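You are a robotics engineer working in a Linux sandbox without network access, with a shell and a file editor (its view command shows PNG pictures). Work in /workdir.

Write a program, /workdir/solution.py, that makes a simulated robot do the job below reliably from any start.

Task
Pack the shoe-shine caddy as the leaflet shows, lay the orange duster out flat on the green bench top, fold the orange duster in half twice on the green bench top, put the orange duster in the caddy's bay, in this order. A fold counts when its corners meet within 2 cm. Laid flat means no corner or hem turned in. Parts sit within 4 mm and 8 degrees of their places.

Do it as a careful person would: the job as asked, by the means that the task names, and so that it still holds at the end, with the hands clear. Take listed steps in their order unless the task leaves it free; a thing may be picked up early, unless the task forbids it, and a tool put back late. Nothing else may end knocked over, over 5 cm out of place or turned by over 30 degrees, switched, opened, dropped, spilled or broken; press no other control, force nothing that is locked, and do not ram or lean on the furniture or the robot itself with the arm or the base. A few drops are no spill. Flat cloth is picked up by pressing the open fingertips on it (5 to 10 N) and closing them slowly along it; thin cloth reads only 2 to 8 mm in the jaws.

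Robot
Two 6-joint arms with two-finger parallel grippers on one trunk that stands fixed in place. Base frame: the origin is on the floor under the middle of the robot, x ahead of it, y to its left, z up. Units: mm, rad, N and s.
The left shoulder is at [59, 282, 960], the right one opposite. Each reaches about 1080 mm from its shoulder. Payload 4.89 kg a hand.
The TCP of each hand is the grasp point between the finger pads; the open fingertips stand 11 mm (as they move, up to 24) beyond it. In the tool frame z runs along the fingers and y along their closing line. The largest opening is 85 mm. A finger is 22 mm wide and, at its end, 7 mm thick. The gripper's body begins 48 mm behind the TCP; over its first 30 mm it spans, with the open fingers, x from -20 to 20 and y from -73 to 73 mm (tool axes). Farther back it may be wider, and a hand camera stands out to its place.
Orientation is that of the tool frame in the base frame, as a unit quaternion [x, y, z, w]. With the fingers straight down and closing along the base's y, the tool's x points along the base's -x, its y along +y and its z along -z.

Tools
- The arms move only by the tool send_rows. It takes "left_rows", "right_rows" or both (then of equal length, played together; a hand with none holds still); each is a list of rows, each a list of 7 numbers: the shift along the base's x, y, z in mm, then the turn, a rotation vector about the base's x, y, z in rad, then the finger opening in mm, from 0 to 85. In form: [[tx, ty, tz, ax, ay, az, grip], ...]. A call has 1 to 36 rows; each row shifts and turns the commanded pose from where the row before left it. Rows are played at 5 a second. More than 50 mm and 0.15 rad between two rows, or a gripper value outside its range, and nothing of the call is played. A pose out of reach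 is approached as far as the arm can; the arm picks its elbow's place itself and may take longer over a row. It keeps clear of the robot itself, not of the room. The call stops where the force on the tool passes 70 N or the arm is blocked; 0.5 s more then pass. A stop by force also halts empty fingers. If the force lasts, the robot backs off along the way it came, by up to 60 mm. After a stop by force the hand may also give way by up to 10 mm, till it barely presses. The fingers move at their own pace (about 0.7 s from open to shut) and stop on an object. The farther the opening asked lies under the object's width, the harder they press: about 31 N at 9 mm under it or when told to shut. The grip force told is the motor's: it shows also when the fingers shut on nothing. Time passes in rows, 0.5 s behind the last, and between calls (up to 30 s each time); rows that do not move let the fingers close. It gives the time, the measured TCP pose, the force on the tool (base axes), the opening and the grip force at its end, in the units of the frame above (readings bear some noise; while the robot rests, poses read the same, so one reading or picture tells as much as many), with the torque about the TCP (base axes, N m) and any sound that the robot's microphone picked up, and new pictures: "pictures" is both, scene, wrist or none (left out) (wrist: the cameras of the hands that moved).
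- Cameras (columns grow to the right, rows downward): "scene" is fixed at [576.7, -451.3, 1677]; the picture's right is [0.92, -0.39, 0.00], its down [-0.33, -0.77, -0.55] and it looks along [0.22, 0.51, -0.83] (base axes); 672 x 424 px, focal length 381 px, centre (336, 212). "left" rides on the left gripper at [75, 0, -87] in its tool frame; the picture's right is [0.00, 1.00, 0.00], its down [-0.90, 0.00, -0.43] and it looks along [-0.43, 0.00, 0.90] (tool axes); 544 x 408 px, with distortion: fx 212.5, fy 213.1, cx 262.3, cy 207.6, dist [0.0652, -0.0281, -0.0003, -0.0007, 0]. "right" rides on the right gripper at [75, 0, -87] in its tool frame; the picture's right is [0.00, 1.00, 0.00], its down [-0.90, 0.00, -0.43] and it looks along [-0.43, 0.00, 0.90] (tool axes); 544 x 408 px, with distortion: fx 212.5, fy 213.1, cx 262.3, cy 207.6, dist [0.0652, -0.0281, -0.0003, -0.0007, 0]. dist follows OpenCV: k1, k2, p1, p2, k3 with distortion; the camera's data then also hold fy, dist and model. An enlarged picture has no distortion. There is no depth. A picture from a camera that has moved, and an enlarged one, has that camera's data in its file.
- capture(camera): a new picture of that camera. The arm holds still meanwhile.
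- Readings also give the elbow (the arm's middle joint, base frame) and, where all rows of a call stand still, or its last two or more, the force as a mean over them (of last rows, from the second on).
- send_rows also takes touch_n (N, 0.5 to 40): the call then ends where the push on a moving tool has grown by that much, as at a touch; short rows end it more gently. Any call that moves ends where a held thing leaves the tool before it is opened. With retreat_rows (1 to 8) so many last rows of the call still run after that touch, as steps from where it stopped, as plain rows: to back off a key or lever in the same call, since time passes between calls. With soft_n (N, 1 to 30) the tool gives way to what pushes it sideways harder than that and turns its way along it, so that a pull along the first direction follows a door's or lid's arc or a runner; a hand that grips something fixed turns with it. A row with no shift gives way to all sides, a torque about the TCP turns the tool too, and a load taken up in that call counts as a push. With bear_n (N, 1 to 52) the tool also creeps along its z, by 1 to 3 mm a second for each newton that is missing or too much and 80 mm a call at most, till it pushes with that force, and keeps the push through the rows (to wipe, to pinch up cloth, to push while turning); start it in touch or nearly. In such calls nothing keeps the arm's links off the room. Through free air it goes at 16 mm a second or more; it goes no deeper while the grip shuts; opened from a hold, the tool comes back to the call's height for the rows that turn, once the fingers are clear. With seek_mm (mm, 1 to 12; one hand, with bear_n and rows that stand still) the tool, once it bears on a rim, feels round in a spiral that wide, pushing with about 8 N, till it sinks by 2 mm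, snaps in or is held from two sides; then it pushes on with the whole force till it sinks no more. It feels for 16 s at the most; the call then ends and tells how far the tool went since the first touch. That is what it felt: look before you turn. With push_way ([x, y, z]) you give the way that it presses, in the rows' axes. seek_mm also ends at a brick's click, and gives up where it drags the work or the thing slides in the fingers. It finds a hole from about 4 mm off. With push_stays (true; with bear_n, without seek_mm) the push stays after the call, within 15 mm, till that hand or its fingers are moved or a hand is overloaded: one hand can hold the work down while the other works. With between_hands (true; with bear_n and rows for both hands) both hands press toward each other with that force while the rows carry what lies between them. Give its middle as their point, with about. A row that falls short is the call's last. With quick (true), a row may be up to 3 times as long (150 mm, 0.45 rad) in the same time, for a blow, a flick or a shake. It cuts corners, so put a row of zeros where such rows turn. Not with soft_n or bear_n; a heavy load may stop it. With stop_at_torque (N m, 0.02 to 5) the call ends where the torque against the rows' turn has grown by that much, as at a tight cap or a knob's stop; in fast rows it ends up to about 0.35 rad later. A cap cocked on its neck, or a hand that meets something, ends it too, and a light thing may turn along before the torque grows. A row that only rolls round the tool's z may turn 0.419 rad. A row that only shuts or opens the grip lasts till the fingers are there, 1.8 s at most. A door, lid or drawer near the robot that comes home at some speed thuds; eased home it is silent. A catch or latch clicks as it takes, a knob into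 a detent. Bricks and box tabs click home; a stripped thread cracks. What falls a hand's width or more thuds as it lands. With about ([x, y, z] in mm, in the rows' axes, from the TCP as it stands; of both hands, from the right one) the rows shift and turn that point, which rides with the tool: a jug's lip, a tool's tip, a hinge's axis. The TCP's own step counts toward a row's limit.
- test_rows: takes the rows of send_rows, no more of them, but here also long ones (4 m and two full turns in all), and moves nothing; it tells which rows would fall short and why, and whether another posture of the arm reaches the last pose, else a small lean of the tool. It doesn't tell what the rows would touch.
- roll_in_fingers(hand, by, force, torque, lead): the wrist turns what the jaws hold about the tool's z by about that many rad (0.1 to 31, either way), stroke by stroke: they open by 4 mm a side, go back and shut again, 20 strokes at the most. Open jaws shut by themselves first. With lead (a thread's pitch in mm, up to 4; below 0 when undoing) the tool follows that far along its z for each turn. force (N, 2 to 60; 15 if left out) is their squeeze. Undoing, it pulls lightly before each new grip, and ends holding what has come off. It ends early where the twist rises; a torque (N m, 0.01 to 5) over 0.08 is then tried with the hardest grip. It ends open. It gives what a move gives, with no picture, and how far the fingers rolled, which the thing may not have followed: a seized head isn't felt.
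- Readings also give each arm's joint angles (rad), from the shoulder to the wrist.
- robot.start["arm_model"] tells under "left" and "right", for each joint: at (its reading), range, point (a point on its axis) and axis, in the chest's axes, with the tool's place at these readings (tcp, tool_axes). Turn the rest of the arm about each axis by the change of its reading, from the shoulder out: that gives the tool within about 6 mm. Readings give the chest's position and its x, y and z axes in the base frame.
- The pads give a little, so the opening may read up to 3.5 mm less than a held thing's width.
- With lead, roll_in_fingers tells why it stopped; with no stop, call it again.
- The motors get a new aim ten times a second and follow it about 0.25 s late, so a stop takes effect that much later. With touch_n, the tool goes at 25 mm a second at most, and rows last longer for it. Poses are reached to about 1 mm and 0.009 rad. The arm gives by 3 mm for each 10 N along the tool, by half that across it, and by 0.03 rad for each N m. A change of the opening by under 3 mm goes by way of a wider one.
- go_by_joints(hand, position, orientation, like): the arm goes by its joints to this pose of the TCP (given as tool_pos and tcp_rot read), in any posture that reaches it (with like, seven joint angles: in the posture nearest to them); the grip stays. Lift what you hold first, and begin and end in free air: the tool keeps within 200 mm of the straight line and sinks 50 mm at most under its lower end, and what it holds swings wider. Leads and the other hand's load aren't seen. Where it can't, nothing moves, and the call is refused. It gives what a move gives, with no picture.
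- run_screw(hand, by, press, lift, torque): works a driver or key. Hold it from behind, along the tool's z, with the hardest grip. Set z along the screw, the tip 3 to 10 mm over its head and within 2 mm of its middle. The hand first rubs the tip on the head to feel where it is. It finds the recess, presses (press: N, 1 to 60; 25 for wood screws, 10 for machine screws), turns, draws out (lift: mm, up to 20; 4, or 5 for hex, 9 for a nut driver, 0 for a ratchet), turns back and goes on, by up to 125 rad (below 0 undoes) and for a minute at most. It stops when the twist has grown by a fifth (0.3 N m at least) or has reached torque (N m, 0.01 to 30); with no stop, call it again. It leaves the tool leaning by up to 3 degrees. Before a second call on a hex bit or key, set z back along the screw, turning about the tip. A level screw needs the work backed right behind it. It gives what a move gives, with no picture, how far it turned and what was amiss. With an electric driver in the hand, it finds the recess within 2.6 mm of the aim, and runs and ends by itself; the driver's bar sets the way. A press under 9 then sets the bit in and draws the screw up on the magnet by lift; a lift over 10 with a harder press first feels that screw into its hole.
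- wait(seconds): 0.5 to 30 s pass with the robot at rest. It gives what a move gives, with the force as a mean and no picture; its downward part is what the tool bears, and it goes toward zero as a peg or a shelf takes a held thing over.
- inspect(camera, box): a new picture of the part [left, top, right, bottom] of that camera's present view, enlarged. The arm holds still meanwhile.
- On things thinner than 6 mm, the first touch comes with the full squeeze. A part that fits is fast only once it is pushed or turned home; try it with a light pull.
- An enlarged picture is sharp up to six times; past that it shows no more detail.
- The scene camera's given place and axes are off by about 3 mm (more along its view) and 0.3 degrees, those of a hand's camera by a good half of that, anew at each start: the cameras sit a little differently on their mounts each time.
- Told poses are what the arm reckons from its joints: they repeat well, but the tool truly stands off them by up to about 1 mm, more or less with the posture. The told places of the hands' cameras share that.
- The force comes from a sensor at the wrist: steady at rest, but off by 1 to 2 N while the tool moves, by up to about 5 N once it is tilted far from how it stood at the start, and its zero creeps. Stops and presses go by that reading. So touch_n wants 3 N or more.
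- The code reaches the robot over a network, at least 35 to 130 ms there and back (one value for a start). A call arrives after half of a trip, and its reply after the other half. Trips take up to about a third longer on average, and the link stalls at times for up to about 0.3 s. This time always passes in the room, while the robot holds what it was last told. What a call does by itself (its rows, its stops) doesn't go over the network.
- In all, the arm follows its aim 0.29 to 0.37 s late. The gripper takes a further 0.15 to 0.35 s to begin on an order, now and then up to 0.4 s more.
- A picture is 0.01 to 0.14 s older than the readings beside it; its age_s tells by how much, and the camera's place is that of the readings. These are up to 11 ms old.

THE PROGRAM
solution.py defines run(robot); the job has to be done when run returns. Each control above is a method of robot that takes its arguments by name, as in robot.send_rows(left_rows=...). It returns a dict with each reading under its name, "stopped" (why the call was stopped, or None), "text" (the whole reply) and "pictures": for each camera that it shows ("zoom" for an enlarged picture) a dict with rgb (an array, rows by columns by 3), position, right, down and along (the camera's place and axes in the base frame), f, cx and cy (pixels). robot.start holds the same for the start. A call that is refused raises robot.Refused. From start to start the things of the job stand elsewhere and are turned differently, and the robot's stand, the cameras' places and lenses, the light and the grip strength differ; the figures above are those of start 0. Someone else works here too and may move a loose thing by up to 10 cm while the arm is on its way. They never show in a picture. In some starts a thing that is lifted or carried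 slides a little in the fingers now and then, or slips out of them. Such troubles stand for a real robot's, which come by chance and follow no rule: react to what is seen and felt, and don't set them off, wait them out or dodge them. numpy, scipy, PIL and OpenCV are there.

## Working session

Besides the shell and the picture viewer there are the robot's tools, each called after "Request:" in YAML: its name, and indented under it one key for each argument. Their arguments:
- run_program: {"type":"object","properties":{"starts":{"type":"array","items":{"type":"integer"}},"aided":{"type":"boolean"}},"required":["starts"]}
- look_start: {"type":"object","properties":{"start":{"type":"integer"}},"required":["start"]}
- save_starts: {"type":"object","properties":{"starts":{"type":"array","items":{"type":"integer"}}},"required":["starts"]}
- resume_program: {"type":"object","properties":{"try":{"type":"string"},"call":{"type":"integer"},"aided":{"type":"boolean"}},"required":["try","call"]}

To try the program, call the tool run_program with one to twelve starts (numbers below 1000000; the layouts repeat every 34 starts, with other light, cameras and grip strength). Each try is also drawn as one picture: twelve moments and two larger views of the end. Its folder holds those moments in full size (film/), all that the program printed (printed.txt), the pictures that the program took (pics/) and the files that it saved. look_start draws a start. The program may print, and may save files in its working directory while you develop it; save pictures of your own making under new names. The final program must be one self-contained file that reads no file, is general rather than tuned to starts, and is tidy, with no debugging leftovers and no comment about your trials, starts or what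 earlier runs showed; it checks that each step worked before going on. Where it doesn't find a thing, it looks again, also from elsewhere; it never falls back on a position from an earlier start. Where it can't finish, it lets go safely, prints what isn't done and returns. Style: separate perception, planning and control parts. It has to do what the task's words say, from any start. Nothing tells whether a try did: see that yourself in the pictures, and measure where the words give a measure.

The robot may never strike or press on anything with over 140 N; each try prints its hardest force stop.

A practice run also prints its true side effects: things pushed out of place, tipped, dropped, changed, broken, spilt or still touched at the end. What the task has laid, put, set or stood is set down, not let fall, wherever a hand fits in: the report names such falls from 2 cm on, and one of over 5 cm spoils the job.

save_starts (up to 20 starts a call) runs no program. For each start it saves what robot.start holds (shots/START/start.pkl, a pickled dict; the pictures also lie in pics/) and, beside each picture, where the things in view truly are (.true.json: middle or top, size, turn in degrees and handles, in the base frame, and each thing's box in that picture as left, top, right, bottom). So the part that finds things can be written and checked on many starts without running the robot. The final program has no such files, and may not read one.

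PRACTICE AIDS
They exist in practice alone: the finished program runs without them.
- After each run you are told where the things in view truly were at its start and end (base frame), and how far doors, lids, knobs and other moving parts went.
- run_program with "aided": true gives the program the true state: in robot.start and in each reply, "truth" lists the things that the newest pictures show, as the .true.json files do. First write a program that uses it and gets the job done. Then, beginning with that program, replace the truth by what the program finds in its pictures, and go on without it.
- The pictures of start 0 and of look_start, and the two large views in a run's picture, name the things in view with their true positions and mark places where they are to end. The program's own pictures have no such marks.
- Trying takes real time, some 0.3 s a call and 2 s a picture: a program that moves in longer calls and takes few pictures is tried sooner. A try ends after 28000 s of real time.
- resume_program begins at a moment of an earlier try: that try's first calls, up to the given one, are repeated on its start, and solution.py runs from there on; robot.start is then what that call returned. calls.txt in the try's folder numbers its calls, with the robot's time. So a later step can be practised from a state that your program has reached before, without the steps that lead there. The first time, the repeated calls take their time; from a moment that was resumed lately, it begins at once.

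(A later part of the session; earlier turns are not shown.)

```bash
cd /workdir && cat src/f_cloth_plan.py
```

```text
# ======================================================================================
# Planning: the duster
# ======================================================================================

SIDES = {"left": 1.0, "right": -1.0}
CLOTH_Z = BENCH_Z + 2
ROLL_TILL = 24.0
ALONG_HEM = 13.0  # from a corner to the middle of the fingers that take it


def fingers_at(arm, point, yaw, width=0.0, lean=(0.0, 0.0), level=False):
    """The pose with the fingertips at a point, leant outward no more than the reach asks for; or None.
    With level, it leans only so that both fingertips stay equally high."""
    outward = unit((point - arm.base)[:2])
    way = heading(yaw) * np.sign(heading(yaw) @ outward) if level else outward
    for extra in np.arange(0, 0.62 if level else 1.1, 0.05):
        pose = Pose(np.zeros(3), yaw, lean + extra * way)
        low_corner = FINGER_HALF * abs(pose.rot[2, 0]) * UP
        pose = pose.moved(point + low_corner - fingertip(width) * pose.rot[:, 2])
        if arm.reaches(pose) and arm.solve(pose)[0][2] > 0.42:
            return pose
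    return None


def tip_of(pose, width=0.0):
    return pose.pos + fingertip(width) * pose.rot[:, 2]


def paths_are_clear(arms, scene, paths, width, margin=4.0):
    """Whether hands that go through their poses in step keep clear of each other and of the things."""
    if any(pose is None for path in paths.values() for pose in path):
        return False
    fixed = [(frame, piece) for frame, piece in scene.things() + scene.room() + [TRUNK] if piece not in (BENCH_TOP, BAY)]
    for poses in zip(*paths.values()):
        poses = dict(zip(paths, poses))
        for hand, pose in poses.items():
            second = arms[other(hand)]
            pieces = arm_pieces(second, poses.get(other(hand)) or parked_pose(second, scene))
            crowded = np.linalg.norm((pose.pos - second.base)[:2]) < 315
            if crowded or clearance(arms[hand], pose, width, fixed + pieces) < margin:
                return False
    return True


def leaning_cost(paths):
    return sum(max(pose.lean @ pose.lean for pose in path) for path in paths.values())


@dataclass(frozen=True, eq=False)
class Pinch:
    """A hold on the duster: the jaws close along `inward`, from a hem or fold at `edge` into the cloth."""
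    edge: np.ndarray
    inward: np.ndarray
    opening: float = 36.0
    outside: float = 0.0  # how far beyond the edge the outer pad comes down
    force: float = 7.0
    even: bool = False  # whether both fingertips move as the jaws close; else the inner one stays
    step: float = 0.0  # how much lower the outer fingertip has to be, to touch the bench beside a stack
    z: float = CLOTH_Z

    def roll(self, opening):
        return self.step / (max(opening, ROLL_TILL) + 7)

    @property
    def taken(self):
        """The length of cloth that ends up between the pads."""
        return self.opening - self.outside

    def poses(self, arm):
        """The poses that set the open fingertips on it, the camera on one side or the other."""
        point = at(self.edge + (self.opening / 2 - self.outside) * self.inward, self.z)
        yaws = (wound(arm, Pose(point, angle_of(self.inward) + turn)).yaw for turn in (np.pi / 2, -np.pi / 2))
        poses = (fingers_at(arm, point, yaw, self.opening, self.roll(self.opening) * self.inward, True) for yaw in yaws)
        return [pose for pose in poses if pose and hover(arm, pose)]


@dataclass
class Handling:
    """One hand or two pinch the duster and take it along their paths."""
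    pinches: dict
    grips: dict
    paths: dict
    cost: float

    @property
    def force(self):
        return max(pinch.force for pinch in self.pinches.values())

    @property
    def way(self):
        return next(iter(self.pinches.values())).inward


def by_ease(plans):
    return sorted(filter(None, plans), key=lambda plan: plan.cost)


def easiest(plans):
    return next(iter(by_ease(plans)), None)


def best_handling(arms, scene, pinches, paths_for, width=0.0):
    """The easiest way to take these pinches along paths_for(grips), or None."""
    handlings = []
    for poses in itertools.product(*(pinch.poses(arms[hand]) for hand, pinch in pinches.items())):
        grips = dict(zip(pinches, poses))
        paths = paths_for(grips)
        whole = {hand: [hover(arms[hand], grips[hand]), grips[hand], *paths[hand]] for hand in grips}
        if paths_are_clear(arms, scene, whole, max(width, *(pinch.opening for pinch in pinches.values()))):
            cost = sum(6 * grips[hand].lean @ grips[hand].lean + max(strain(arms[hand], pose) for pose in path) / 8
                       for hand, path in whole.items())
            handlings.append(Handling(pinches, grips, paths, cost + leaning_cost(paths)))
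    return easiest(handlings)


@dataclass(frozen=True, eq=False)
class Site:
    """A free square of the bench, on which the duster is drawn out."""
    middle: np.ndarray
    yaw: float

    # Where the fingertips pass as they draw it toward the robot: ahead of the middle, and over the bench.
    DRAW = ((175, 285), (95, 215), (15, 130), (-65, 55), (-125, 14))

    def point(self, ahead, left, height):
        return at(self.middle + turn2(self.yaw) @ (ahead, left), BENCH_Z + height)

    def paths(self, arms, yaws, span, stations):
        """Each hand's poses through some stations, the two a span apart."""
        return {hand: [fingers_at(arms[hand], self.point(ahead, SIDES[hand] * span / 2, height), yaw)
                       for ahead, height in stations] for hand, yaw in yaws.items()}


def find_sites(arms, scene, near):
    """Sites that both hands can work on, the best first; those beside `near` are liked better."""
    half = DUSTER_SIDE / 2
    rim = Prism(half, half, 0, 0).rim(0)[:, :2]
    rim = np.linspace(rim, np.roll(rim, 1, 0), 7).reshape(-1, 2)
    roomy = []
    for middle in Grid(scene.bench + half, scene.bench + BENCH_SIZE - half, 25.0).points(0)[..., :2].reshape(-1, 2):
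        for yaw in (-0.5, -0.25, 0.0, 0.25, 0.5) if abs(middle[1]) < 520 and 400 < middle[0] < 900 else ():
            points = middle + rim @ turn2(yaw).T
            if scene.on_bench(points, 40).all():
                points = np.c_[points, np.full(len(points), BENCH_Z + 10)]
                room = min(piece.distance(into(frame, points)).min() for frame, piece in scene.things())
                if room > 35:
                    roomy.append((Site(middle, yaw), room))

    def cost(site, room):
        far = max(np.linalg.norm((site.point(half, SIDES[hand] * half, 0) - arms[hand].base)[:2]) for hand in HANDS)
        close = min(np.linalg.norm((site.point(-half, y, 0) - arm.base)[:2]) for arm in arms.values() for y in (-half, 0, half))
        across = scene.side_of(site.middle) != scene.side_of(near)
        return ((max(far - 840, 0) / 100) ** 2 + (max(370 - close, 0) / 50) ** 2 + (max(90 - room, 0) / 50) ** 2
                + 1.5 * across + site.yaw ** 2)

    def workable(site):
        yaws = {hand: site.yaw - SIDES[hand] * np.pi / 2 for hand in HANDS}
        return paths_are_clear(arms, scene, site.paths(arms, yaws, DUSTER_SIDE, site.DRAW), 40, 15)

    def within_reach(site):
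        corners = {hand: site.point(half + 10, SIDES[hand] * half, 0)[:2] for hand in HANDS}
        return all(Pinch(corner, unit(site.middle - corner)).poses(arms[hand]) for hand, corner in corners.items())

    sites = [site for site, _ in sorted(roomy, key=lambda one: cost(*one))]
    return filter(workable, itertools.chain(filter(within_reach, sites), sites))


def corner_pinches(corner, toward):
    """Pinches at a corner, the best first, each with the way of the hem that leads from it toward a point."""
    if corner.before @ corner.after > 0.5 or corner.score < 0.15:
        along = left_of(corner.inward) * np.sign(left_of(corner.inward) @ (toward - corner.tip))
        return [(Pinch(corner.tip, corner.inward, opening), along) for opening in (44.0, 54.0)]
    hems = [turn2(turn) @ corner.inward for turn in (np.pi / 4, -np.pi / 4)]
    inward, along = sorted(hems, key=lambda hem: hem @ (toward - corner.tip))
    pinches = (Pinch(corner.tip + ALONG_HEM * along, inward), Pinch(corner.tip, corner.inward, 44.0),
               Pinch(corner.tip + ALONG_HEM * inward, along))
    return [(pinch, along) for pinch in pinches]


def plan_spread(arms, scene, site, left, right, misses):
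    """Lift the duster by two corners till it hangs over the site, and draw it out there.
    A hand that has missed a corner tries another pinch."""
    pinches, hems = {}, {}
    for hand, corner, second in (("left", left, right), ("right", right, left)):
        within_reach = [one for one in corner_pinches(corner, second.tip) if one[0].poses(arms[hand])]
        if not within_reach:
            return None
        pinches[hand], hems[hand] = within_reach[misses[hand] % len(within_reach)]

    def paths_for(grips):
        tips = {hand: tip_of(pose)[:2] for hand, pose in grips.items()}
        middle, line = (tips["left"] + tips["right"]) / 2, tips["left"] - tips["right"]
        turn = wrap(site.yaw + np.pi / 2 - angle_of(line))
        turns = {hand: turn + wrap(angle_of(line) - angle_of(-SIDES[hand] * hems[hand])) for hand in HANDS}
        goal = site.point(site.DRAW[0][0], 0, 0)[:2]
        lift = {hand: [fingers_at(arms[hand], at(middle + share * (goal - middle) + SIDES[hand] * turn2(share * turn) @ line / 2,
                                                 BENCH_Z + height), grips[hand].yaw + share * turns[hand])
                       for share, height in ((0, 60), (0.1, 200), (0.3, 290), (0.55, 300), (0.8, 300))] for hand in HANDS}
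        draw = site.paths(arms, {hand: grips[hand].yaw + turns[hand] for hand in HANDS}, np.linalg.norm(line), site.DRAW)
        return {hand: lift[hand] + draw[hand] for hand in HANDS}

    return best_handling(arms, scene, pinches, paths_for)


def pair_promise(duster, a, b):
    """How likely two tips are to be the ends of one hem, and to leave the duster flat when spread."""
    distance = np.linalg.norm(a.tip - b.tip)
    if distance < 95:
        return 0.0
    ends = [np.linalg.norm(duster.outline - corner.tip, axis=1).argmin() for corner in (a, b)]
    around = abs(wrap(ends[0] - ends[1], len(duster.outline)))
    one_hem = abs(around - DUSTER_SIDE) < 25 and distance > 0.85 * around
    return ((0.06 + a.score) * (0.06 + b.score) * min(distance / 180, 1.0)
            * (3.0 if one_hem else 0.05 if distance > DUSTER_SIDE + 15 else 1.0))


def plan_spreads(arms, scene, site, duster, misses):
    """Two-handed spreads that can be done, the most promising first. The far corners are liked best:
    they trailed in the last spread, and to draw the duster out by them turns it over."""
    def promise(a, b):
        trailing = np.clip(((a.tip + b.tip) / 2 - duster.middle) @ heading(site.yaw) / 130, -1, 1)
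        return pair_promise(duster, a, b) * (1 + 0.4 * unit(a.tip - b.tip) @ across) * (8.0 if duster.open else 2.0) ** trailing

    across = left_of(heading(site.yaw))
    pairs = [(a, b) for a, b in itertools.permutations(duster.corners[:8], 2)
             if unit(a.tip - b.tip) @ across > -0.3 and promise(a, b) > 0]
    pairs.sort(key=lambda pair: -promise(*pair))
    beside = scene.side_of(duster.middle) == scene.side_of(site.middle)
    return filter(None, (plan_spread(arms, scene, site, *pair, misses) for pair in pairs[:24] if beside))


def plan_move(arms, scene, site, pinch):
    """Take the duster up with one hand and draw it out over the site, passing over the bay if need be."""
    def handling(hand, aside):
        points = [at(pinch.edge, BENCH_Z + 80), at(pinch.edge, BENCH_Z + 330)]
        sides = scene.side_of(pinch.edge), scene.side_of(site.middle)
        if sides[0] != sides[1]:
            points += [out_of(scene.caddy, (-120, 190 * side, 400)) for side in (sides[0], 0, sides[1])]
        points += [site.point(ahead, aside * SIDES[hand], height) for ahead, height in ((70, 370), (20, 230), (-40, 110), (-110, 14))]
        pans = np.array([angle_of(point - arms[hand].base) for point in points])
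        return best_handling(arms, scene, {hand: pinch}, lambda grips: {
            hand: [fingers_at(arms[hand], point, grips[hand].yaw + pan) for point, pan in zip(points, pans - pans[0])]})

    return easiest(handling(hand, aside) for hand in HANDS for aside in (0, 70))


def plan_lowering(arms, scene, site, hand, start):
    """Poses that lay down what hangs from a hand: on the site if it can, else close by, else none."""
    tip = tip_of(start)
    inward = unit((arms[hand].base - tip)[:2])
    goals = [site.point(-60, aside * SIDES[hand], 0) for aside in (0, 70, 130)] + [tip[:2] + 60 * inward, tip]
    paths = ([fingers_at(arms[hand], at(xy, z), start.yaw) for xy, z in
              (((tip[:2] + goal[:2]) / 2, tip[2]), (goal, BENCH_Z + 70), (goal, scene.floor_at(goal) + 14))] for goal in goals)
    return next((path for path in paths if paths_are_clear(arms, scene, {hand: path}, 40)), [start])


@dataclass
class Wipe:
    """One hand holds the duster down while the other strokes it outward with shut fingers."""
    holder: str
    pin: Pose
    strokes: list  # the first and the last pose of each
    cost: float

    JAWS = 3.0


WIPE = dict(lean=0.15, force=4.0)


def plan_wipe(arms, scene, duster, way, spots):
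    """A wipe from inside the cloth to beyond some spots of its rim, aslant if need be; or None."""
    rim = np.mean([spot for spot, _ in spots], 0)
    inside = rim - 0.4 * ((rim - duster.middle) @ left_of(way)) * left_of(way)

    def wipe(pinned, holder, turn, camera, lean):
        arm, wiper = arms[holder], other(holder)
        pin = fingers_at(arm, at(pinned, CLOTH_Z), angle_of(pinned - arm.base[:2]) + turn, lean=max(lean, 0) * unit(rim - pinned))
        strokes = []
        for spot, depth in spots:
            out = unit(spot - pinned)
            yaw = wound(arms[wiper], Pose(at(spot, 0), angle_of(out) + camera)).yaw
            strokes.append([fingers_at(arms[wiper], at(spot + ahead * out, CLOTH_Z), yaw, lean=-lean * out)
                            for ahead in (-2 * depth - 16, 12)])
        poses = [pose for stroke in strokes for pose in stroke]
        if pin is None or None in poses:
            return None
        paths = {holder: [hover(arm, pin)] + [pin] * len(poses), wiper: [hover(arms[wiper], poses[0]), *poses]}
        if not paths_are_clear(arms, scene, paths, Wipe.JAWS, 8):
            return None
        return Wipe(holder, pin, strokes, leaning_cost(paths) + abs(turn) / 20
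                    + sum(strain(arms[hand], pose) for hand, path in paths.items() for pose in path[-2:]) / 8)

    pins = [inside - back * turn2(slant) @ way for slant in (0, 0.4, -0.4, 0.65, -0.65) for back in (220, 165)]
    wipes = (easiest(wipe(pinned, holder, turn, camera, lean)
                     for holder in HANDS for turn in (0.0, 1.2, -1.2) for camera in cameras)
             for pinned in pins if duster.inset(pinned) > 20
             for lean in (WIPE["lean"], 0.0, 0.35, -0.3) for cameras in ((np.pi / 2, -np.pi / 2), (0.0, np.pi)))
    return next(filter(None, wipes), None)


def plan_wipes(arms, scene, duster, flaw):
    """One wipe for the whole flaw, or else one for each of its spots that can be reached."""
    whole = plan_wipe(arms, scene, duster, flaw.way, flaw.spots)
    singles = (plan_wipe(arms, scene, duster, flaw.way, [spot]) for spot in flaw.spots if len(flaw.spots) > 1)
    return [whole] if whole else list(filter(None, singles))


def plan_first_fold(arms, scene, duster):
    """Both hands lift the duster by its middle line till the halves hang, and draw it out doubled.
    It is done in a way that leaves the second fold within reach; or None."""
    stations = ((0, 50, 0), (-40, 110, 0), (-100, 145, 0), (-45, 105, 0.2), (20, 48, 0.4), (68, 12, 0.6))

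    def handling(line, ends):
        way = left_of(line)
        pinches = {hand: Pinch(spot, way, 38.0, 19.0, even=True) for hand, spot in ends.items()}
        return best_handling(arms, scene, pinches, lambda grips: {
            hand: [fingers_at(arms[hand], at(ends[hand] + ahead * way, CLOTH_Z + height), grip.yaw, lean=-pitch * way)
                   for ahead, height, pitch in stations] for hand, grip in grips.items()})

    def leads_on(fold):
        return any(plan_second_folds(arms, scene, Duster.oblong(duster.middle, fold.way, DUSTER_SIDE / 2, DUSTER_SIDE), fold.way))

    middles = duster.side_middles
    lines = ((a, b, unit(b - a)) for a, b in zip(middles, np.roll(middles, 2, 0)))
    folds = by_ease(handling(line, dict(zip(hands, (a + 30 * line, b - 30 * line))))
                    for a, b, line in lines for hands in (HANDS, HANDS[::-1]))
    return next(filter(leads_on, folds), None)


TURN = dict(opening=57.0, outside=5.0, force=12.0, pitch=0.8, low=14.0, short=5.0, high=0.85, shift=12.0, step=1.3)


def plan_second_folds(arms, scene, duster, spine):
    """One hand takes both layers at a short end and turns it over like a page.
    Gives the ways to do so that leave the bay within reach, the easiest first."""
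    def handling(hand, start, end):
        way, half = unit(end - start), np.linalg.norm(end - start) / 2
        start = start + TURN["shift"] * spine
        pinch = Pinch(start, way, TURN["opening"], TURN["outside"], TURN["force"], step=TURN["step"])
        radius = half - pinch.taken
        stations = [(half - radius * np.cos(np.pi * share) - TURN["short"] * share,
                     (TURN["low"] - 2) * share + TURN["high"] * radius * np.sin(np.pi * share), TURN["pitch"] * share)
                    for share in np.linspace(0, 1, 9)[1:]]
        return best_handling(arms, scene, {hand: pinch}, lambda grips: {
            hand: [fingers_at(arms[hand], at(start + ahead * way, CLOTH_Z + height), grips[hand].yaw, lean=-pitch * way)
                   for ahead, height, pitch in stations]})

    def leads_on(fold):
        packet = Duster.oblong(duster.middle + DUSTER_SIDE / 4 * fold.way, spine, DUSTER_SIDE / 2, DUSTER_SIDE / 2)
        return plan_stow(arms, scene, packet, fold.way - spine)

    ends = duster.side_middles[int(duster.sides[1] < duster.sides[0])::2]
    return filter(leads_on, by_ease(easiest(handling(hand, *pair) for hand in HANDS) for pair in (ends, ends[::-1])))


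STOW = dict(slant=0.7, opening=50.0, outside=6.0, force=12.0, step=3.0)


def plan_stow(arms, scene, duster, loose):
    """Pinch the folded duster where its four corners meet, on the side `loose`, carry it to the bay
    and draw it out there, square to the walls."""
    middle, tip = duster.tips.mean(0), duster.tips[(duster.tips @ loose).argmax()]
    pinch = Pinch(tip, unit(middle - tip), STOW["opening"], STOW["outside"], STOW["force"], step=STOW["step"])
    held = tip + pinch.taken * pinch.inward
    hanging = ((duster.outline - held) @ pinch.inward).max()

    def handling(hand, turn):
        back = turn2(turn) @ pinch.inward
        end = out_of(scene.caddy, at(BAY.middle, 0))[:2] + turn2(turn) @ (held - middle)
        draw = [at(end + STOW["slant"] * min(height - 9, hanging) * back, BENCH_Z + CADDY_FLOOR + height)
                for height in (hanging + 75, hanging + 9, hanging / 2, 9)]
        lift = [at(held + ahead * pinch.inward, BENCH_Z + z)
                for ahead, z in ((5, 30), (0.3 * hanging, hanging), (0.3 * hanging, hanging + 90))]
        stations = [(point, 0) for point in lift] + [((lift[-1] + draw[0]) / 2, 0.5)] + [(point, 1) for point in draw]
        return best_handling(arms, scene, {hand: pinch}, lambda grips: {
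            hand: [fingers_at(arms[hand], point, grips[hand].yaw + share * turn) for point, share in stations]})

    turns = wrap(yaw_of(scene.caddy) + np.arange(4) * np.pi / 2 - angle_of(duster.tips[1] - duster.tips[0]))
    return easiest(handling(hand, turn) for hand in HANDS for turn in turns)
```

```bash
cd /workdir && cat src/c3_cloth.py src/g_control.py
```

```text
# ======================================================================================
# Perception: the duster
# ======================================================================================

FLAT = 8.0  # how far a hem or corner of the flat duster may seem to fall short


def orangeness(rgb):
    """Above zero on the duster, below it on the green bench; half-way at the border."""
    rgb = rgb.astype(np.float32)
    return (rgb[..., 0] - 1.1 * rgb[..., 1]) / (rgb[..., 0] + rgb[..., 1] + 20.0)


@dataclass
class Corner:
    """A sharp tip of the duster's outline. Its two sides run from it in the outline's sense."""
    tip: np.ndarray
    before: np.ndarray
    after: np.ndarray
    score: float

    @property
    def inward(self):
        return unit(self.before + self.after)


def trace_outline(mask, grid):
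    """The largest outline of a mask, anticlockwise in the base frame, a point each mm."""
    contours, _ = cv2.findContours(mask.astype(np.uint8), cv2.RETR_EXTERNAL, cv2.CHAIN_APPROX_NONE)
    if not contours:
        return None
    line = grid.place(max(contours, key=cv2.contourArea)[:, 0, ::-1])
    if len(line) < 50:
        return None
    line = ndimage.gaussian_filter1d(line, 1.0, axis=0, mode="wrap")
    if cv2.contourArea(line.astype(np.float32), True) < 0:
        line = line[::-1]
    line = np.vstack([line, line[:1]])
    run = np.r_[0, np.cumsum(np.linalg.norm(np.diff(line, axis=0), axis=1))]
    marks = np.arange(0, run[-1], 1.0)
    return np.c_[np.interp(marks, run, line[:, 0]), np.interp(marks, run, line[:, 1])]


def fit_line(points):
    """A point of the line, its way from the first point to the last, and the misfit."""
    middle = points.mean(0)
    _, spread, axes = np.linalg.svd(points - middle, full_matrices=False)
    way = axes[0] * np.sign((points[-1] - points[0]) @ axes[0])
    return middle, way, spread[1] / np.sqrt(len(points))


def cross2(a, b):
    return a[..., 0] * b[..., 1] - a[..., 1] * b[..., 0]


def find_corners(outline):
    """The outline's tips, best first: sharp, square ones with straight sides score near 1."""
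    count = len(outline)
    back, forth = np.roll(outline, 9, 0) - outline, np.roll(outline, -9, 0) - outline
    bend = np.pi - np.arctan2(cross2(forth, back), np.sum(forth * back, 1)) % (2 * np.pi)
    peaks = (bend == ndimage.maximum_filter1d(bend, 19, mode="wrap")) & (bend > 0.6)
    corners = []
    for i in np.flatnonzero(peaks):
        sides = [outline[(i + sense * np.arange(4, 46)) % count] for sense in (-1, 1)]
        (a, way_a, _), (b, way_b, _) = [fit_line(side[:16]) for side in sides]
        if cross2(way_b, way_a) < 0.25:
            continue
        tip = a + way_a * cross2(b - a, way_b) / cross2(way_a, way_b)
        (_, before, misfit_a), (_, after, misfit_b) = [fit_line(side) for side in sides]
        opening = np.arctan2(cross2(after, before), after @ before)
        blunt = max(np.linalg.norm(outline - tip, axis=1).min() - 1.0, 0.0)
        skew = (opening - np.pi / 2) / (0.3 if opening > np.pi / 2 else 0.5)
        flaws = skew ** 2 + (blunt / 1.5) ** 2 + (misfit_a ** 2 + misfit_b ** 2) / 1.2 ** 2
        corners.append(Corner(tip if blunt < 3 else outline[i], before, after, float(1 / (1 + flaws))))
    return sorted(corners, key=lambda corner: -corner.score)


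@dataclass
class Flaw:
    """A hem or corner that falls short of the full square."""
    way: np.ndarray  # out of the square
    depth: float
    spots: list  # points of the square's rim, each with the depth there


@dataclass
class Duster:
    """The duster as it shows from above."""
    outline: np.ndarray
    whole: bool = True  # whether the sight took in all of it
    shadows: callable = None  # gives how dark the thin shadows on it are, at some points

    @staticmethod
    def oblong(middle, way, length, width):
        """How it would show, neatly folded."""
        rim = Prism(length / 2, width / 2, 0, 0).rim(0)[:, :2]
        outline = np.linspace(rim, np.roll(rim, -1, 0), 100, endpoint=False).swapaxes(0, 1).reshape(-1, 2)
        return Duster(middle + outline @ turn2(angle_of(way)).T)

    @cached_property
    def share(self):
        """The part of its full area that it covers."""
        return cv2.contourArea(self.outline.astype(np.float32)) / DUSTER_SIDE ** 2

    @cached_property
    def middle(self):
        return (self.outline.min(0) + self.outline.max(0)) / 2

    @cached_property
    def corners(self):
        return find_corners(self.outline)

    @cached_property
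    def yaws(self):
        """The ways out of the four sides of the smallest box round it."""
        return np.radians(cv2.minAreaRect(self.outline.astype(np.float32))[2]) + np.arange(4) * np.pi / 2

    @cached_property
    def tips(self):
        """The outermost points toward the corners of that box, anticlockwise."""
        return self.outline[(self.outline @ heading(self.yaws + np.pi / 4)).argmax(0)]

    @property
    def sides(self):
        return np.linalg.norm(np.roll(self.tips, -1, 0) - self.tips, axis=1)

    @property
    def side_middles(self):
        return (np.roll(self.tips, -1, 0) + self.tips) / 2

    @property
    def diagonals(self):
        return np.linalg.norm(self.tips[:2] - self.tips[2:], axis=1)

    def inset(self, point):
        """How far a point lies inside its outline."""
        return cv2.pointPolygonTest(self.outline.astype(np.float32), tuple(map(float, point)), True)

    def misfit(self, length, width):
        """By how much its sides and diagonals differ from those of an oblong, at the most."""
        return max(np.abs(np.sort(self.sides) - (width, width, length, length)).max(),
                   np.abs(self.diagonals - np.hypot(length, width)).max())

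    @property
    def open(self):
        """Whether it lies spread out, but for its hems and corners."""
        return self.share > 0.78 and self.sides.min() > 0.7 * DUSTER_SIDE and self.sides.max() < DUSTER_SIDE + 25

    def reach(self, yaw, across):
        """Where the outline begins and ends along a way, on a line so far to its left."""
        local = self.outline @ turn2(yaw)
        off = np.abs(local[:, 1] - across)
        along = local[off < off.min() + 1.0, 0]
        return along.min(), along.max()

    @cached_property
    def flaws(self):
        """How far each hem and each corner may be turned in. What a width lacks is laid to both its ends."""
        flaws = []
        for yaw in self.yaws:
            across = self.outline @ left_of(heading(yaw))
            stations = np.linspace(across.min() + 18, across.max() - 18, 4)
            spans = np.array([self.reach(yaw, y) for y in stations])
            depths = DUSTER_SIDE - np.ptp(spans, axis=1)
            rim = np.c_[spans[:, 0] + DUSTER_SIDE, stations] @ turn2(yaw).T
            flaws.append(Flaw(heading(yaw), depths[1:3].max(), [spot for spot in zip(rim, depths) if spot[1] > 4]))
        for yaw in self.yaws + np.pi / 4:
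            chord = (self.outline @ heading(yaw)).max() - 20
            low, high = self.reach(yaw - np.pi / 2, chord)
            depth = (high - low) / 2 - 20
            flaws.append(Flaw(heading(yaw), depth, [(turn2(yaw) @ (chord + 20 + depth, -(low + high) / 2), depth)]))
        return flaws

    def flap_shows(self, flaw):
        """Whether something lies turned in on top there: its edge then casts a shadow."""
        aside = np.arange(-10, 11, 5)[:, None] * left_of(flaw.way)
        bands = (rim - (depth + np.arange(3, depth + 14))[:, None, None] * flaw.way + aside for rim, depth in flaw.spots)
        return any(np.median(self.shadows(band).max(0)) > 0.1 for band in bands)

    @property
    def to_wipe(self):
        """The flaws that wiping may mend; what is tucked under has to be turned over first."""
        hems_flat = max(flaw.depth for flaw in self.flaws[:4]) <= FLAT
        return [flaw for flaw in self.flaws if flaw.depth > FLAT and (hems_flat or self.flap_shows(flaw))]

    @property
    def turned_in(self):
        return max(flaw.depth for flaw in self.flaws) if self.open else np.inf


def thin_shadows(rgb, mask):
    """How much darker than its surroundings each pixel well inside a mask is."""
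    light = cv2.GaussianBlur(np.log(rgb[..., :2].sum(2, dtype=np.float32) + 10), (0, 0), 1.0)
    core = ndimage.binary_erosion(mask, iterations=4)
    return (ndimage.grey_closing(light * core, 11) - light) * core


def find_duster(sight, scene, z):
    """The duster's outline on the level plane at height z, or None."""
    hidden, wooden = sight.hidden.copy(), np.zeros_like(sight.hidden)
    for frame, piece in scene.things():
        sight.cover(wooden if piece in (BAY, *BAY_WALLS) else hidden, out_of(frame, piece.corners))
    orange = sight.likeness["orange"]
    dye = orange + (sight.likeness["brown"] + sight.likeness["red"]) * (1 - wooden)  # shaded wood looks brown
    border = np.where(wooden, orange - 0.4, orangeness(sight.rgb) - 0.03)

    def dyed_patch(grid, iterations):
        points = grid.points(z)
        dyed = (sight.sample(dye, points) > 0.5) & sight.shows(points, hidden) & scene.on_bench(points[..., :2], -3)
        return largest_patch(ndimage.binary_opening(dyed, iterations=iterations)), points

    coarse = Grid(scene.bench - 20, scene.bench + BENCH_SIZE, 4.0)
    patch, points = dyed_patch(coarse, 1)
    if sight.sample(orange, points)[patch].sum() * coarse.step ** 2 < 2000:
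        return None
    grid = Grid(points[patch].min(0)[:2] - 120, points[patch].max(0)[:2] + 120, 1.0)
    patch, points = dyed_patch(grid, 2)
    mask = ndimage.binary_dilation(patch, iterations=4) & (sight.sample(border, points) > 0)
    mask = ndimage.binary_opening(ndimage.binary_fill_holes(ndimage.binary_closing(mask, iterations=2)))
    outline = trace_outline(mask, grid)
    cut = ndimage.binary_dilation(mask, iterations=3) & ~sight.shows(points)
    shadows = partial(grid.read, thin_shadows(sight.sample(sight.rgb, points), mask))
    return None if outline is None else Duster(outline, not cut.any(), shadows)

# ======================================================================================
# Control
# ======================================================================================

class Trouble(Exception):
    """A step that did not go as planned."""


class NoWay(Trouble):
    """A move that was not begun, as nothing clear leads there."""


class Hands:
    """Moves the two hands along straight lines between poses and keeps their readings."""

    ROWS_A_CALL = 36

    def __init__(self, robot):
        self.robot = robot
        self.reading = robot.start
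        self.arms = {hand: Arm(robot.start, hand) for hand in HANDS}
        self.mounts = {}
        self.opening = {hand: 0.0 if self.squeeze(hand) > 5 else min(self.width(hand), 85.0)
                        for hand in HANDS}

    def pose(self, hand):
        return self.arms[hand].pose_from(self.reading, hand)

    def width(self, hand):
        return self.reading[hand + "_gripper_width"]

    def squeeze(self, hand):
        return self.reading[hand + "_gripper_force"]

    def force(self, hand):
        return np.array(self.reading.get(hand + "_mean force", self.reading[hand + "_force"]))

    def send(self, rows, **options):
        """Play rows given by hand; tells why the robot stopped, or None."""
        count = len(next(iter(rows.values())))
        for first in range(0, count, self.ROWS_A_CALL):
            part = {hand + "_rows": np.round(some[first:first + self.ROWS_A_CALL], 4).tolist()
                    for hand, some in rows.items()}
            self.reading = self.robot.send_rows(**part, **options)
            for hand in rows:
                self.opening[hand] = part[hand + "_rows"][-1][6]
            if self.reading["stopped"]:
                return self.reading["stopped"]
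        return None

    def rows_along(self, paths, opening, step, rest):
        """Rows that take each hand through its poses, all hands in step."""
        poses = {hand: [self.pose(hand)] for hand in paths}
        for goals in zip(*paths.values()):
            legs = {hand: (poses[hand][-1], goal) for hand, goal in zip(paths, goals)}
            count = max(max(np.linalg.norm(b.pos - a.pos) / step, a.turn_to(b) / 0.14)
                        for a, b in legs.values())
            count = max(1, int(np.ceil(count)))
            for hand, (a, b) in legs.items():
                poses[hand] += [a.toward(b, (i + 1) / count) for i in range(count)]
        rows = {}
        for hand, line in poses.items():
            grip = opening.get(hand, self.opening[hand])
            line = line + [line[-1]] * rest
            rows[hand] = np.array([[*(b.pos - a.pos), *Rotation.from_matrix(b.rot @ a.rot.T).as_rotvec(), grip]
                                   for a, b in zip(line, line[1:])])
        return rows

    def move(self, paths, opening=None, step=48.0, rest=0, **options):
        """Go through the poses given by hand; tells why the robot stopped, or None."""
        return self.send(self.rows_along(paths, opening or {}, step, rest), **options)

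    def work_jaws(self, openings, **options):
        """Go through the openings given by hand, standing still."""
        return self.send({hand: np.array([[0, 0, 0, 0, 0, 0, w] for w in widths], float)
                          for hand, widths in openings.items()}, **options)

    def sight(self, hand, box=None):
        """What a hand's camera shows, all of it or a box enlarged."""
        if box is None:
            picture = self.robot.capture(camera=hand)["pictures"][hand]
        else:
            picture = self.robot.inspect(camera=hand, box=[int(v) for v in box])["pictures"]["zoom"]
        sight = Sight(picture, self.mounts.get(hand, np.eye(4)))
        for piece in finger_pieces(self.width(hand)):
            sight.cover(sight.hidden, out_of(self.pose(hand).frame, piece.corners))
        return sight

    def close_up(self, hand, points):
        """An enlarged sight that takes in these points."""
        lens = self.robot.start["pictures"][hand]
        start = self.arms[hand].pose_from(self.robot.start, hand)
        view = View(lens)
        pixels = view.project(out_of(start.frame, into(self.pose(hand).frame, points)))
        low, high = np.clip([pixels.min(0), pixels.max(0)], 0, view.size)
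        size = view.size * np.clip(((high - low) / view.size).max(), 0.2, 1.0)
        corner = np.clip((low + high - size) / 2, 0, view.size - size)
        return self.sight(hand, [*corner, *(corner + size)])
```

```bash
cd /workdir && cat src/h_work.py src/d_arm.py exp/c0.py exp/v.py exp/c1.py exp/rs.py exp/dev.py; cat tmp/top.py tmp/hi.py
```

```text
class Workplace:
    """Leads the hands round the things on the bench and keeps the scene up to date."""

    FREE_OF_FINGERS = (100, 0, 425, 243)

    def __init__(self, robot):
        self.hands = Hands(robot)
        self.arms = self.hands.arms
        self.scene = Scene([Part(kind, colour) for kind in LEAFLET_ORDER for colour in kind.colours])

    def obstacles(self, hand, but=None):
        """What a hand has to keep clear of once the other one is parked."""
        return obstacles_for(self.arms, self.scene, hand, but)

    def follow(self, paths, **options):
        """Go through poses in free air."""
        stop = self.hands.move(paths, **options)
        if stop or any(np.linalg.norm(self.hands.pose(hand).pos - way[-1].pos) > 14 for hand, way in paths.items()):
            raise Trouble(stop or "a hand fell short of its goal")

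    def lead(self, hand, goal, opening):
        """Take an empty hand to a pose, round the other one as it stands."""
        arm, start = self.arms[hand], self.hands.pose(hand)
        if np.linalg.norm(start.pos - goal.pos) < 3 and start.turn_to(goal) < 0.03:
            return
        obstacles = obstacles_for(self.arms, self.scene, hand, other_at=self.hands.pose(other(hand)))
        way = plan_way(arm, start, goal, max(opening, self.hands.width(hand)), obstacles)
        if way is None:
            raise NoWay(f"no clear way for the {hand} hand")
        self.follow({hand: way}, opening={hand: opening}, rest=1)

    def park(self, hand):
        self.lead(hand, parked_pose(self.arms[hand], self.scene), 85.0)

    def travel(self, hand, goal, opening=85.0):
        """Take an empty hand to a pose, the other one out of its way."""
        self.park(other(hand))
        self.lead(hand, goal, opening)

    def bring(self, goals, opening):
        """Take one empty hand or both to their poses."""
        first, *second = sorted(goals, key=lambda hand: np.linalg.norm(self.hands.pose(hand).pos - goals[hand].pos))
        self.travel(first, goals[first], opening)
        for hand in second:
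            self.lead(hand, goals[hand], opening)

    def rise(self, hand, by):
        """Draw a hand straight up, and toward its shoulder where it could not reach otherwise."""
        arm, pose = self.arms[hand], self.hands.pose(hand)
        inward = at(unit((arm.base - pose.pos)[:2]), 0)
        ways = [[pose.moved(30 * UP), pose.moved(by * UP + back * inward)] for back in (0, 15, -15, 40)]
        self.hands.move({hand: next((way for way in ways if arm.reaches(way[-1])), ways[0][:1])}, step=25)

    def go_to_look(self, hand, target, distance, turn=0.0):
        """Bring a hand's camera over a point; tells whether the arm can do that."""
        poses = look_poses(self.arms[hand], at(target, BENCH_Z), distance, self.obstacles(hand), turn)
        for pose in itertools.islice(poses, 0, 7, 3):
            try:
                self.travel(hand, pose)
                return True
            except NoWay:
                continue
        return False

    def look(self, hand, target, distance, turn=0.0):
        """Sights from over a point: one, or none where the arm can't get there."""
        return [self.hands.sight(hand, self.FREE_OF_FINGERS)] if self.go_to_look(hand, target, distance, turn) else []

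    def nearer_hand(self, xy):
        return min(HANDS, key=lambda hand: np.linalg.norm(self.arms[hand].base[:2] - xy[:2]) + 120 * (hand == "left"))

    def get_bearings(self):
        """Find the caddy, the bench and the leaflet from high above."""
        scene, sights, best = self.scene, [], 0.65
        for target in ((540, -80), (720, -120), (450, -130), (600, 100), (850, 0)):
            if best < 0.8 and self.go_to_look("right", target, 560, turn=-0.4):
                sights.append(self.hands.sight("right"))
                caddy, found = find_caddy(sights[-1]) or (None, 0.0)
                if found > best:
                    scene.caddy, best = caddy, found
        if scene.caddy is None:
            raise Trouble("the caddy is not to be seen")
        for spot in ((170, 0, 0), (-100, -330, 0)):
            scene.bench = find_bench(sights)
            if self.go_to_look("right", out_of(scene.caddy, spot), 520, turn=-0.3):
                sights.append(self.hands.sight("right"))
        scene.bench = find_bench(sights)
        scene.leaflet = min(filter(None, (find_leaflet(sight, scene) for sight in sights)),
                            key=lambda pieces: pieces[0][1].half_width, default=[])

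    def calibrate(self, hand):
        """Learn how a hand's camera sits by looking at the caddy from several sides."""
        if hand in self.hands.mounts:
            return
        target = out_of(self.scene.caddy, (60, 0, 0))
        for _ in range(2):
            sights = [sight for distance, turn in ((260, -1.9), (400, 0.0), (260, 1.4))
                      for sight in self.look(hand, target, distance, turn)]
            mount, caddy, found = fit_mount(sights, self.scene.caddy)
            if len(sights) > 1 and found > 0.6:
                self.hands.mounts[hand], self.scene.caddy = mount, caddy
                return
            self.refind_caddy(hand)
        raise Trouble(f"the {hand} camera can't make out the caddy")

    def refind_caddy(self, hand):
        for distance, turn in ((480, 0.0), (560, 0.8)):
            if self.go_to_look(hand, out_of(self.scene.caddy, (-60, 0, 0)), distance, turn):
                caddy, found = find_caddy(self.hands.sight(hand)) or (None, 0.0)
                if found > 0.65:
                    self.scene.caddy = caddy
                    return
        raise Trouble("the caddy is lost from sight")

    def check_parts(self, sight):
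        """Forget the places of loose parts that the sight shows not to be there."""
        for part in self.scene.loose:
            shown = None if part.frame is None else top_shown(sight, part.kind, part.frame)
            if shown is not None and shown < 0.75:
                part.frame = None

    def survey(self):
        """Search the bench for the loose parts whose place is not known, beside the caddy first."""
        scene, sights = self.scene, []
        rounds = [[(-110, -260), (-110, -430), (70, -430), (220, -370), (90, -240)],
                  [(0, -330), (-100, 0), (120, 0), (300, -250), (-100, 260), (150, 260)]]
        for spots in rounds:
            for spot in spots:
                target = out_of(scene.caddy, at(spot, 0))
                hand = "right" if spot[1] <= 0 else "left"
                self.calibrate(hand)
                sights += self.look(hand, target, 400)
            for sight in sights:
                self.check_parts(sight)
            find_parts(sights, scene)
            if not scene.missing:
                return

# ======================================================================================
# Planning: the arms' reach
# ======================================================================================

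class Arm:
    """Closed-form kinematics of one arm, in the elbow-up posture that it starts in."""

    def __init__(self, start, hand):
        model = start["arm_model"][hand]
        points = np.array(model["point"]) + np.array(start["chest position"])
        axes = np.array(model["axis"], float)
        self.side = axes[0, 2]
        self.base = points[0]
        across = unit(axes[1]) * self.side

        def span(a, b):
            step = points[b] - points[a]
            return np.linalg.norm(step - (step @ across) * across)

        self.upper, self.fore, self.wrist_drop = span(1, 3), span(3, 4), 100.0
        self.offset = (points[5] - points[0]) @ across
        tool_z = np.array(model["tool_axes"])[2]
        tcp = np.array(model["tcp"]) + np.array(start["chest position"])
        self.tool = (tcp - points[5]) @ tool_z
        self.limits = np.array(model["range"])[[0, 1, 3, 4, 5, 6]]

    @lru_cache(maxsize=16)
    def solve(self, pose):
        """Joint angles and joint places for a pose, or None where it is out of reach."""
        rot = pose.rot
        wrist = pose.pos - self.tool * rot[:, 2]
        level = (wrist - self.base)[:2] * [1, self.side]
        radius = np.linalg.norm(level)
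        if radius < self.offset + 20:
            return None
        pan = angle_of(level) - np.arcsin(self.offset / radius)
        out = np.array([np.cos(pan), self.side * np.sin(pan), 0.0])
        across = np.array([-np.sin(pan), self.side * np.cos(pan), 0.0])
        pitch = np.arctan2(-rot[:, 2] @ out, -rot[2, 2])
        link = np.cos(pitch) * out - np.sin(pitch) * UP
        knuckle = wrist - self.wrist_drop * link
        ahead, height = (knuckle - self.base) @ out, knuckle[2] - self.base[2]
        reach = np.hypot(ahead, height)
        cosine = (reach ** 2 - self.upper ** 2 - self.fore ** 2) / (2 * self.upper * self.fore)
        if abs(cosine) > 1:
            return None
        elbow = np.arccos(cosine)
        lift = np.arctan2(ahead, height) - np.arctan2(self.fore * np.sin(elbow),
                                                      self.upper + self.fore * cosine)
        roll = self.side * np.arctan2(np.cross(-link, rot[:, 0]) @ rot[:, 2], -link @ rot[:, 0])
        unleant = pan - self.side * pose.yaw
        joints = np.array([pan, lift, elbow, lift + elbow - pitch,
                           np.arccos(np.clip(rot[:, 2] @ across, -1, 1)),
                           unleant + wrap(roll - unleant)])
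        bend = self.base + self.upper * (np.sin(lift) * out + np.cos(lift) * UP)
        places = [self.base + self.offset * across, bend + self.offset * across, bend,
                  knuckle - self.offset * across, knuckle, wrist]
        return joints, np.array(places)

    def reaches(self, pose):
        solved = self.solve(pose)
        if solved is None:
            return False
        spare = np.array([0.05, 0.05, 0.0, 0.05, 0.2, 0.05])
        joints = solved[0]
        within = (joints > self.limits[:, 0] + spare) & (joints < self.limits[:, 1] - spare)
        return bool(within.all() and 0.28 < joints[2] < self.limits[2, 1] - 0.12)

    def pose_from(self, reading, hand):
        """The TCP's pose in a reading, its yaw counted the way the last joint is wound."""
        joints = reading[hand + "_joint angles"]
        rot = Rotation.from_quat(reading[hand + "_tcp_rot"]).as_matrix()
        return Pose.from_rot(reading[hand + "_tool_pos"], rot, self.side * (joints[0] - joints[6]))

SPY=PLACE=None; SEEN=[]; VERB=0; RNG=np.random.default_rng(START)
np.set_printoptions(precision=1,suppress=True,linewidth=200)
def own(): return np.array(SPY.truth['orange duster']['own_corners'])
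def which(p):
    d=np.linalg.norm(own()[:,:2]-p[:2],axis=1); return f'{d.argmin()}' if d.min()<22 else '-'
def ints(a): return np.round(a).astype(int).tolist()
def gaps(way):
    C=own(); pairs=min(([(0,1),(2,3)],[(0,3),(1,2)]),key=lambda ps:sum(np.linalg.norm(C[i]-C[j]) for i,j in ps))
    out=[]
    for i,j in sorted(pairs,key=lambda p:-C[p[0],1]):
        v=(C[i]-C[j])*np.sign(C[i,2]-C[j,2]+1e-3); out.append(ints([v[:2]@way,v[:2]@left_of(way),v[2]]))
    return out
def spreadof(): C=own(); return f'SPREAD {np.linalg.norm(C[:,None]-C,axis=2).max():.0f} xy {np.linalg.norm(C[:,None,:2]-C[:,:2],axis=2).max():.0f}'
def packet(way,spine):
    C=own(); P=(C-C[C[:,2].argmin()])[np.argsort(C[:,2])]; return spreadof(),ints(np.c_[P[:,:2]@way,P[:,:2]@spine,P[:,2]][1:])
def cloth_note(tag,part=None,*a):
    R=SPY; H=PLACE.hands; head=f"[{R.n}] {tag}"
    if tag=='seen':
        d=a[0]; t=R.truth['orange duster']; C=own(); SEEN.append((R.n,d.outline,t,PLACE.hands.mounts))
        if d.open: x=f"in {d.turned_in:.0f} true {ints(np.linalg.norm(C-np.roll(C,-1,0),axis=1)-270)} z {ints(C[:,2]-741)}"
        elif min(d.misfit(270,135),d.misfit(135,135))<25: x=f"{ints(np.r_[d.sides,d.diagonals])} top {t['top_z']}"
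        else: x=' '.join(f'{which(k.tip)}:{k.score:.1f}' for k in d.corners[:4])
        print(head,f"{d.share:.2f}/{t['lies_open']}",x,'' if d.whole else 'CUT')
    elif tag=='plan': cloth_note.plan=' '.join(f"{h[0]}:{which(p.edge)}" for h,p in a[0].pinches.items())
    elif tag=='pinched': print(head,cloth_note.plan,*[f"w{H.width(h)} g{H.squeeze(h):.0f}" for h,p in a[0].pinches.items()])
    elif tag in('laid','lifted'): print(head,*[f"{h[0]} w{H.width(h)}" for h in a[0].pinches])
    elif tag=='flaw': print('    wipe',f"{np.degrees(wrap(angle_of(a[0].way)-a[1].yaw)):.0f}deg",ints([d for _,d in a[0].spots]),[(w.holder[0],len(w.strokes)) for w in a[2]])
    elif tag=='wiped' and VERB: print(head,H.force(a[0].holder),H.force(other(a[0].holder)),H.pose(other(a[0].holder)).pos)
    elif tag=='flat': print('FLAT')
    elif tag=='fold1': print('FOLD1',*gaps(a[0]))
    elif tag=='fold2': print('FOLD2',*packet(*a))
    elif tag=='stowed':
        hd,d,F=a; (h,p),=hd.pinches.items(); w=-turn2(hd.paths[h][-1].yaw-hd.grips[h].yaw)@p.inward
        print('STOWED',*packet(w,left_of(w)),'wall',ints(BAY.side_distance(into(F.scene.caddy,np.c_[d.outline,0*d.outline[:,0]])).max()),'turn',ints(np.degrees(wrap(d.yaws[0]-yaw_of(F.scene.caddy),np.pi/2))))
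        tip=d.tips[(d.tips@w).argmax()]; inw=unit(d.tips.mean(0)-tip)
        F.place.travel(h,hd.paths[h][-1].moved(70*UP),8.); F.cloth.pat(h,[tip+x*inw for x in (45,28,12)],757); F.look(8); print('PAT',*packet(w,left_of(w)))
note=cloth_note
def vary():
    OPT.update(unpinch=bool(START%2)); WIPE.update(lean=[0.,.2][START//2%2]); Folder.ROUNDS=1; Folder.SPREADS=9; print(OPT,WIPE)
def cloth(place): Folder(place).finish()
def run(robot):
    global SPY,PLACE
    SPY=R=Spy(robot); PLACE=place=Workplace(R); vary()
    try:
        place.get_bearings(); place.calibrate('right'); place.calibrate('left'); cloth(place)
    except Trouble as e: print('GAVE UP',e)
    finally:
        pickle.dump(SEEN,open('seen.pkl','wb')); R.save(); print('real',time.time()-R.t0)
import json
def resume(robot,name):
    global SPY,PLACE,VERB
    VERB=1; SPY=R=Spy(robot); PLACE=place=Workplace(R); sc=place.scene; T={}; note.f=1
    for c in ('scene','left','right'):
        for t in json.load(open(f'/workdir/shots/{START%34}/pics/000_{c}.true.json'))['things']: T[t['name']]=t
    b=np.array(T['green bench top']['top']); sc.bench=b[:2]-[355,695]; sc.caddy=frame_at((b[0]-135,b[1]-110,740),0)
    f=frame_at((b[0]+140,b[1]-40,740)); sc.leaflet=[(f@frame_at(turn=(0,LEAFLET_SLOPE,0)),Prism.box((0,90),(-250,250),(0,305)))]
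    S=pickle.load(open(f'/workdir/runs/{name}/seen.pkl','rb')); place.hands.mounts=S[0][3]
    F=Folder(place); F.site=next(find_sites(place.arms,sc,F.expected)); return F
def heights(): return 'z',(own()[:,2]-741).astype(int),'sides',np.linalg.norm(own()-np.roll(own(),-1,0),axis=1).astype(int)
def run(robot):
    try: experiment(robot)
    except Trouble as e: print('GAVE UP',e)
    finally: pickle.dump(SEEN,open('seen.pkl','wb')); SPY.save(); print('real',time.time()-SPY.t0)
def pop():
    L=open('/workdir/tmp/queue.txt').read().split('\n'); open('/workdir/tmp/queue.txt','w').write('\n'.join(L[1:])); print('VARIANT',L[0]); return eval(L[0])
def pic(H,h,box=(162,125,362,275)): H.sight(h,box)

# ---------------- dev helpers ----------------
import time, pickle, os
START=int(os.getcwd().split("start")[-1]) if "start" in os.getcwd() else 0
class Spy:
    """wraps the robot: logs calls, keeps truth and pictures"""
    def __init__(s,robot,verbose=True):
        s._r=robot; s.start=robot.start; s.Refused=robot.Refused; s.n=0; s.t0=time.time(); s.log=[]; s.hist=[]; s.verbose=verbose
        s.truth={t['name']:t for t in robot.start.get('truth',[])}; s.last=robot.start
    def __getattr__(s,name):
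        f=getattr(s._r,name)
        def call(**k):
            r=f(**k); s.n+=1
            if 'left_tool_pos' in r: s.last=r
            s.hist.append((s.n,name,k,{a:b for a,b in r.items() if a!='pictures'}))
            s.truth.update({t['name']:t for t in r.get('truth',[])})
            for c,p in (r.get('pictures') or {}).items(): s.log.append((s.n,c,p,r.get('truth')))
            known=('left_','right_','clock','chest','left joints allow','right joints allow')
            extra=[l for l in r['text'].split('\n') if not l.startswith(known) and 'of its own' not in l and l.strip()]
            extra=[l for l in extra if 'changed by as much' not in l and 'stops so far' not in l and 'hardest press' not in l]
            if extra and s.verbose and name not in('capture','inspect'): print('      call',s.n,name,'|'.join(extra)[:75])
            return r
        return call
    def save(s): pickle.dump(s.log,open('log.pkl','wb')); pickle.dump(s.hist,open('hist.pkl','wb'))
    def show(s,tag,*hs):
        l=s.last; print(f"[{s.n} t={l['clock']} real={time.time()-s.t0:.0f}]",tag,*[f"{h[0].upper()} {l[h+'_tool_pos']} F{l[h+'_force']} w{l[h+'_gripper_width']} gf{l[h+'_gripper_force']}" for h in hs])
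    def duster(s,quiet=False):
        d=s.truth.get('orange duster')
        if d and not quiet:
            C=np.array(d['own_corners']); print('     duster own',C.astype(int).tolist(),'sides',np.linalg.norm(C-np.roll(C,-1,0),axis=1).astype(int).tolist(),'top',d['top_z'],'open',d['lies_open'])
        return d
_logf=open('dev.txt','a',buffering=1)
import builtins
def print(*a,**k): builtins.print(*a,**k,file=_logf)
from common import *
exec(load_src('a','b'))
# top.py cols w run:slice ... rectified top views of the duster (x up, y left), true corners marked
cols,w=int(sys.argv[1]),int(sys.argv[2]); ims=[]
for r in sys.argv[3:]:
    r,_,sl=r.partition(':'); d=f'/workdir/runs/{r}'
    L={n:p for n,c,p,t in pickle.load(open(d+'/log.pkl','rb')) if c=='zoom'}
    S=eval(f"pickle.load(open(d+'/seen.pkl','rb'))[{sl or ':'}]")
    for n,o,t,m in S:
        v=View(L[n]); c=(o.min(0)+o.max(0))/2; R=210 if np.ptp(o,axis=0).max()>230 else 125; g=Grid(c-R,c+R,2*R/w); im=v.sample(v.rgb,g.points(742)[:w,:w])[::-1,::-1].copy()
        for i,k in enumerate(t['own_corners']):
            y,x=w-1-g.cell(k[:2]); cv2.circle(im,(int(x),int(y)),2,(0,0,255),-1); cv2.putText(im,f'{i}:{k[2]-741:.0f}',(int(x)-8,int(y)-5),0,.35,(255,255,255))
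        cv2.putText(im,f"{r[9:]}/{n} {t['lies_open']}",(2,12),0,.45,(255,255,0)); ims.append(im)
sheet(ims,cols)
import pickle,sys,numpy as np
H=pickle.load(open(f'/workdir/runs/{sys.argv[1]}/hist.pkl','rb')); t0=0
for n,name,k,r in H:
    if int(sys.argv[2])<=n<=int(sys.argv[3]) and 'clock' in r:
        rows={h:k[h+'_rows'] for h in('left','right') if h+'_rows' in k}; o={a:b for a,b in k.items() if 'rows' not in a and a!='push_way'}
        print(n,f"{r['clock']-t0:.1f}s",len(next(iter(rows.values()))) if rows else name,o or '',*[f"|{h[0]} z{r[h+'_tool_pos'][2]:.1f} F{[round(f) for f in r[h+'_force']]} w{r[h+'_gripper_width']}>{rows[h][-1][6]:.0f} g{r[h+'_gripper_force']:.0f}" for h in rows],(r['stopped'] or '')[8:60])
    t0=r.get('clock',t0)
```

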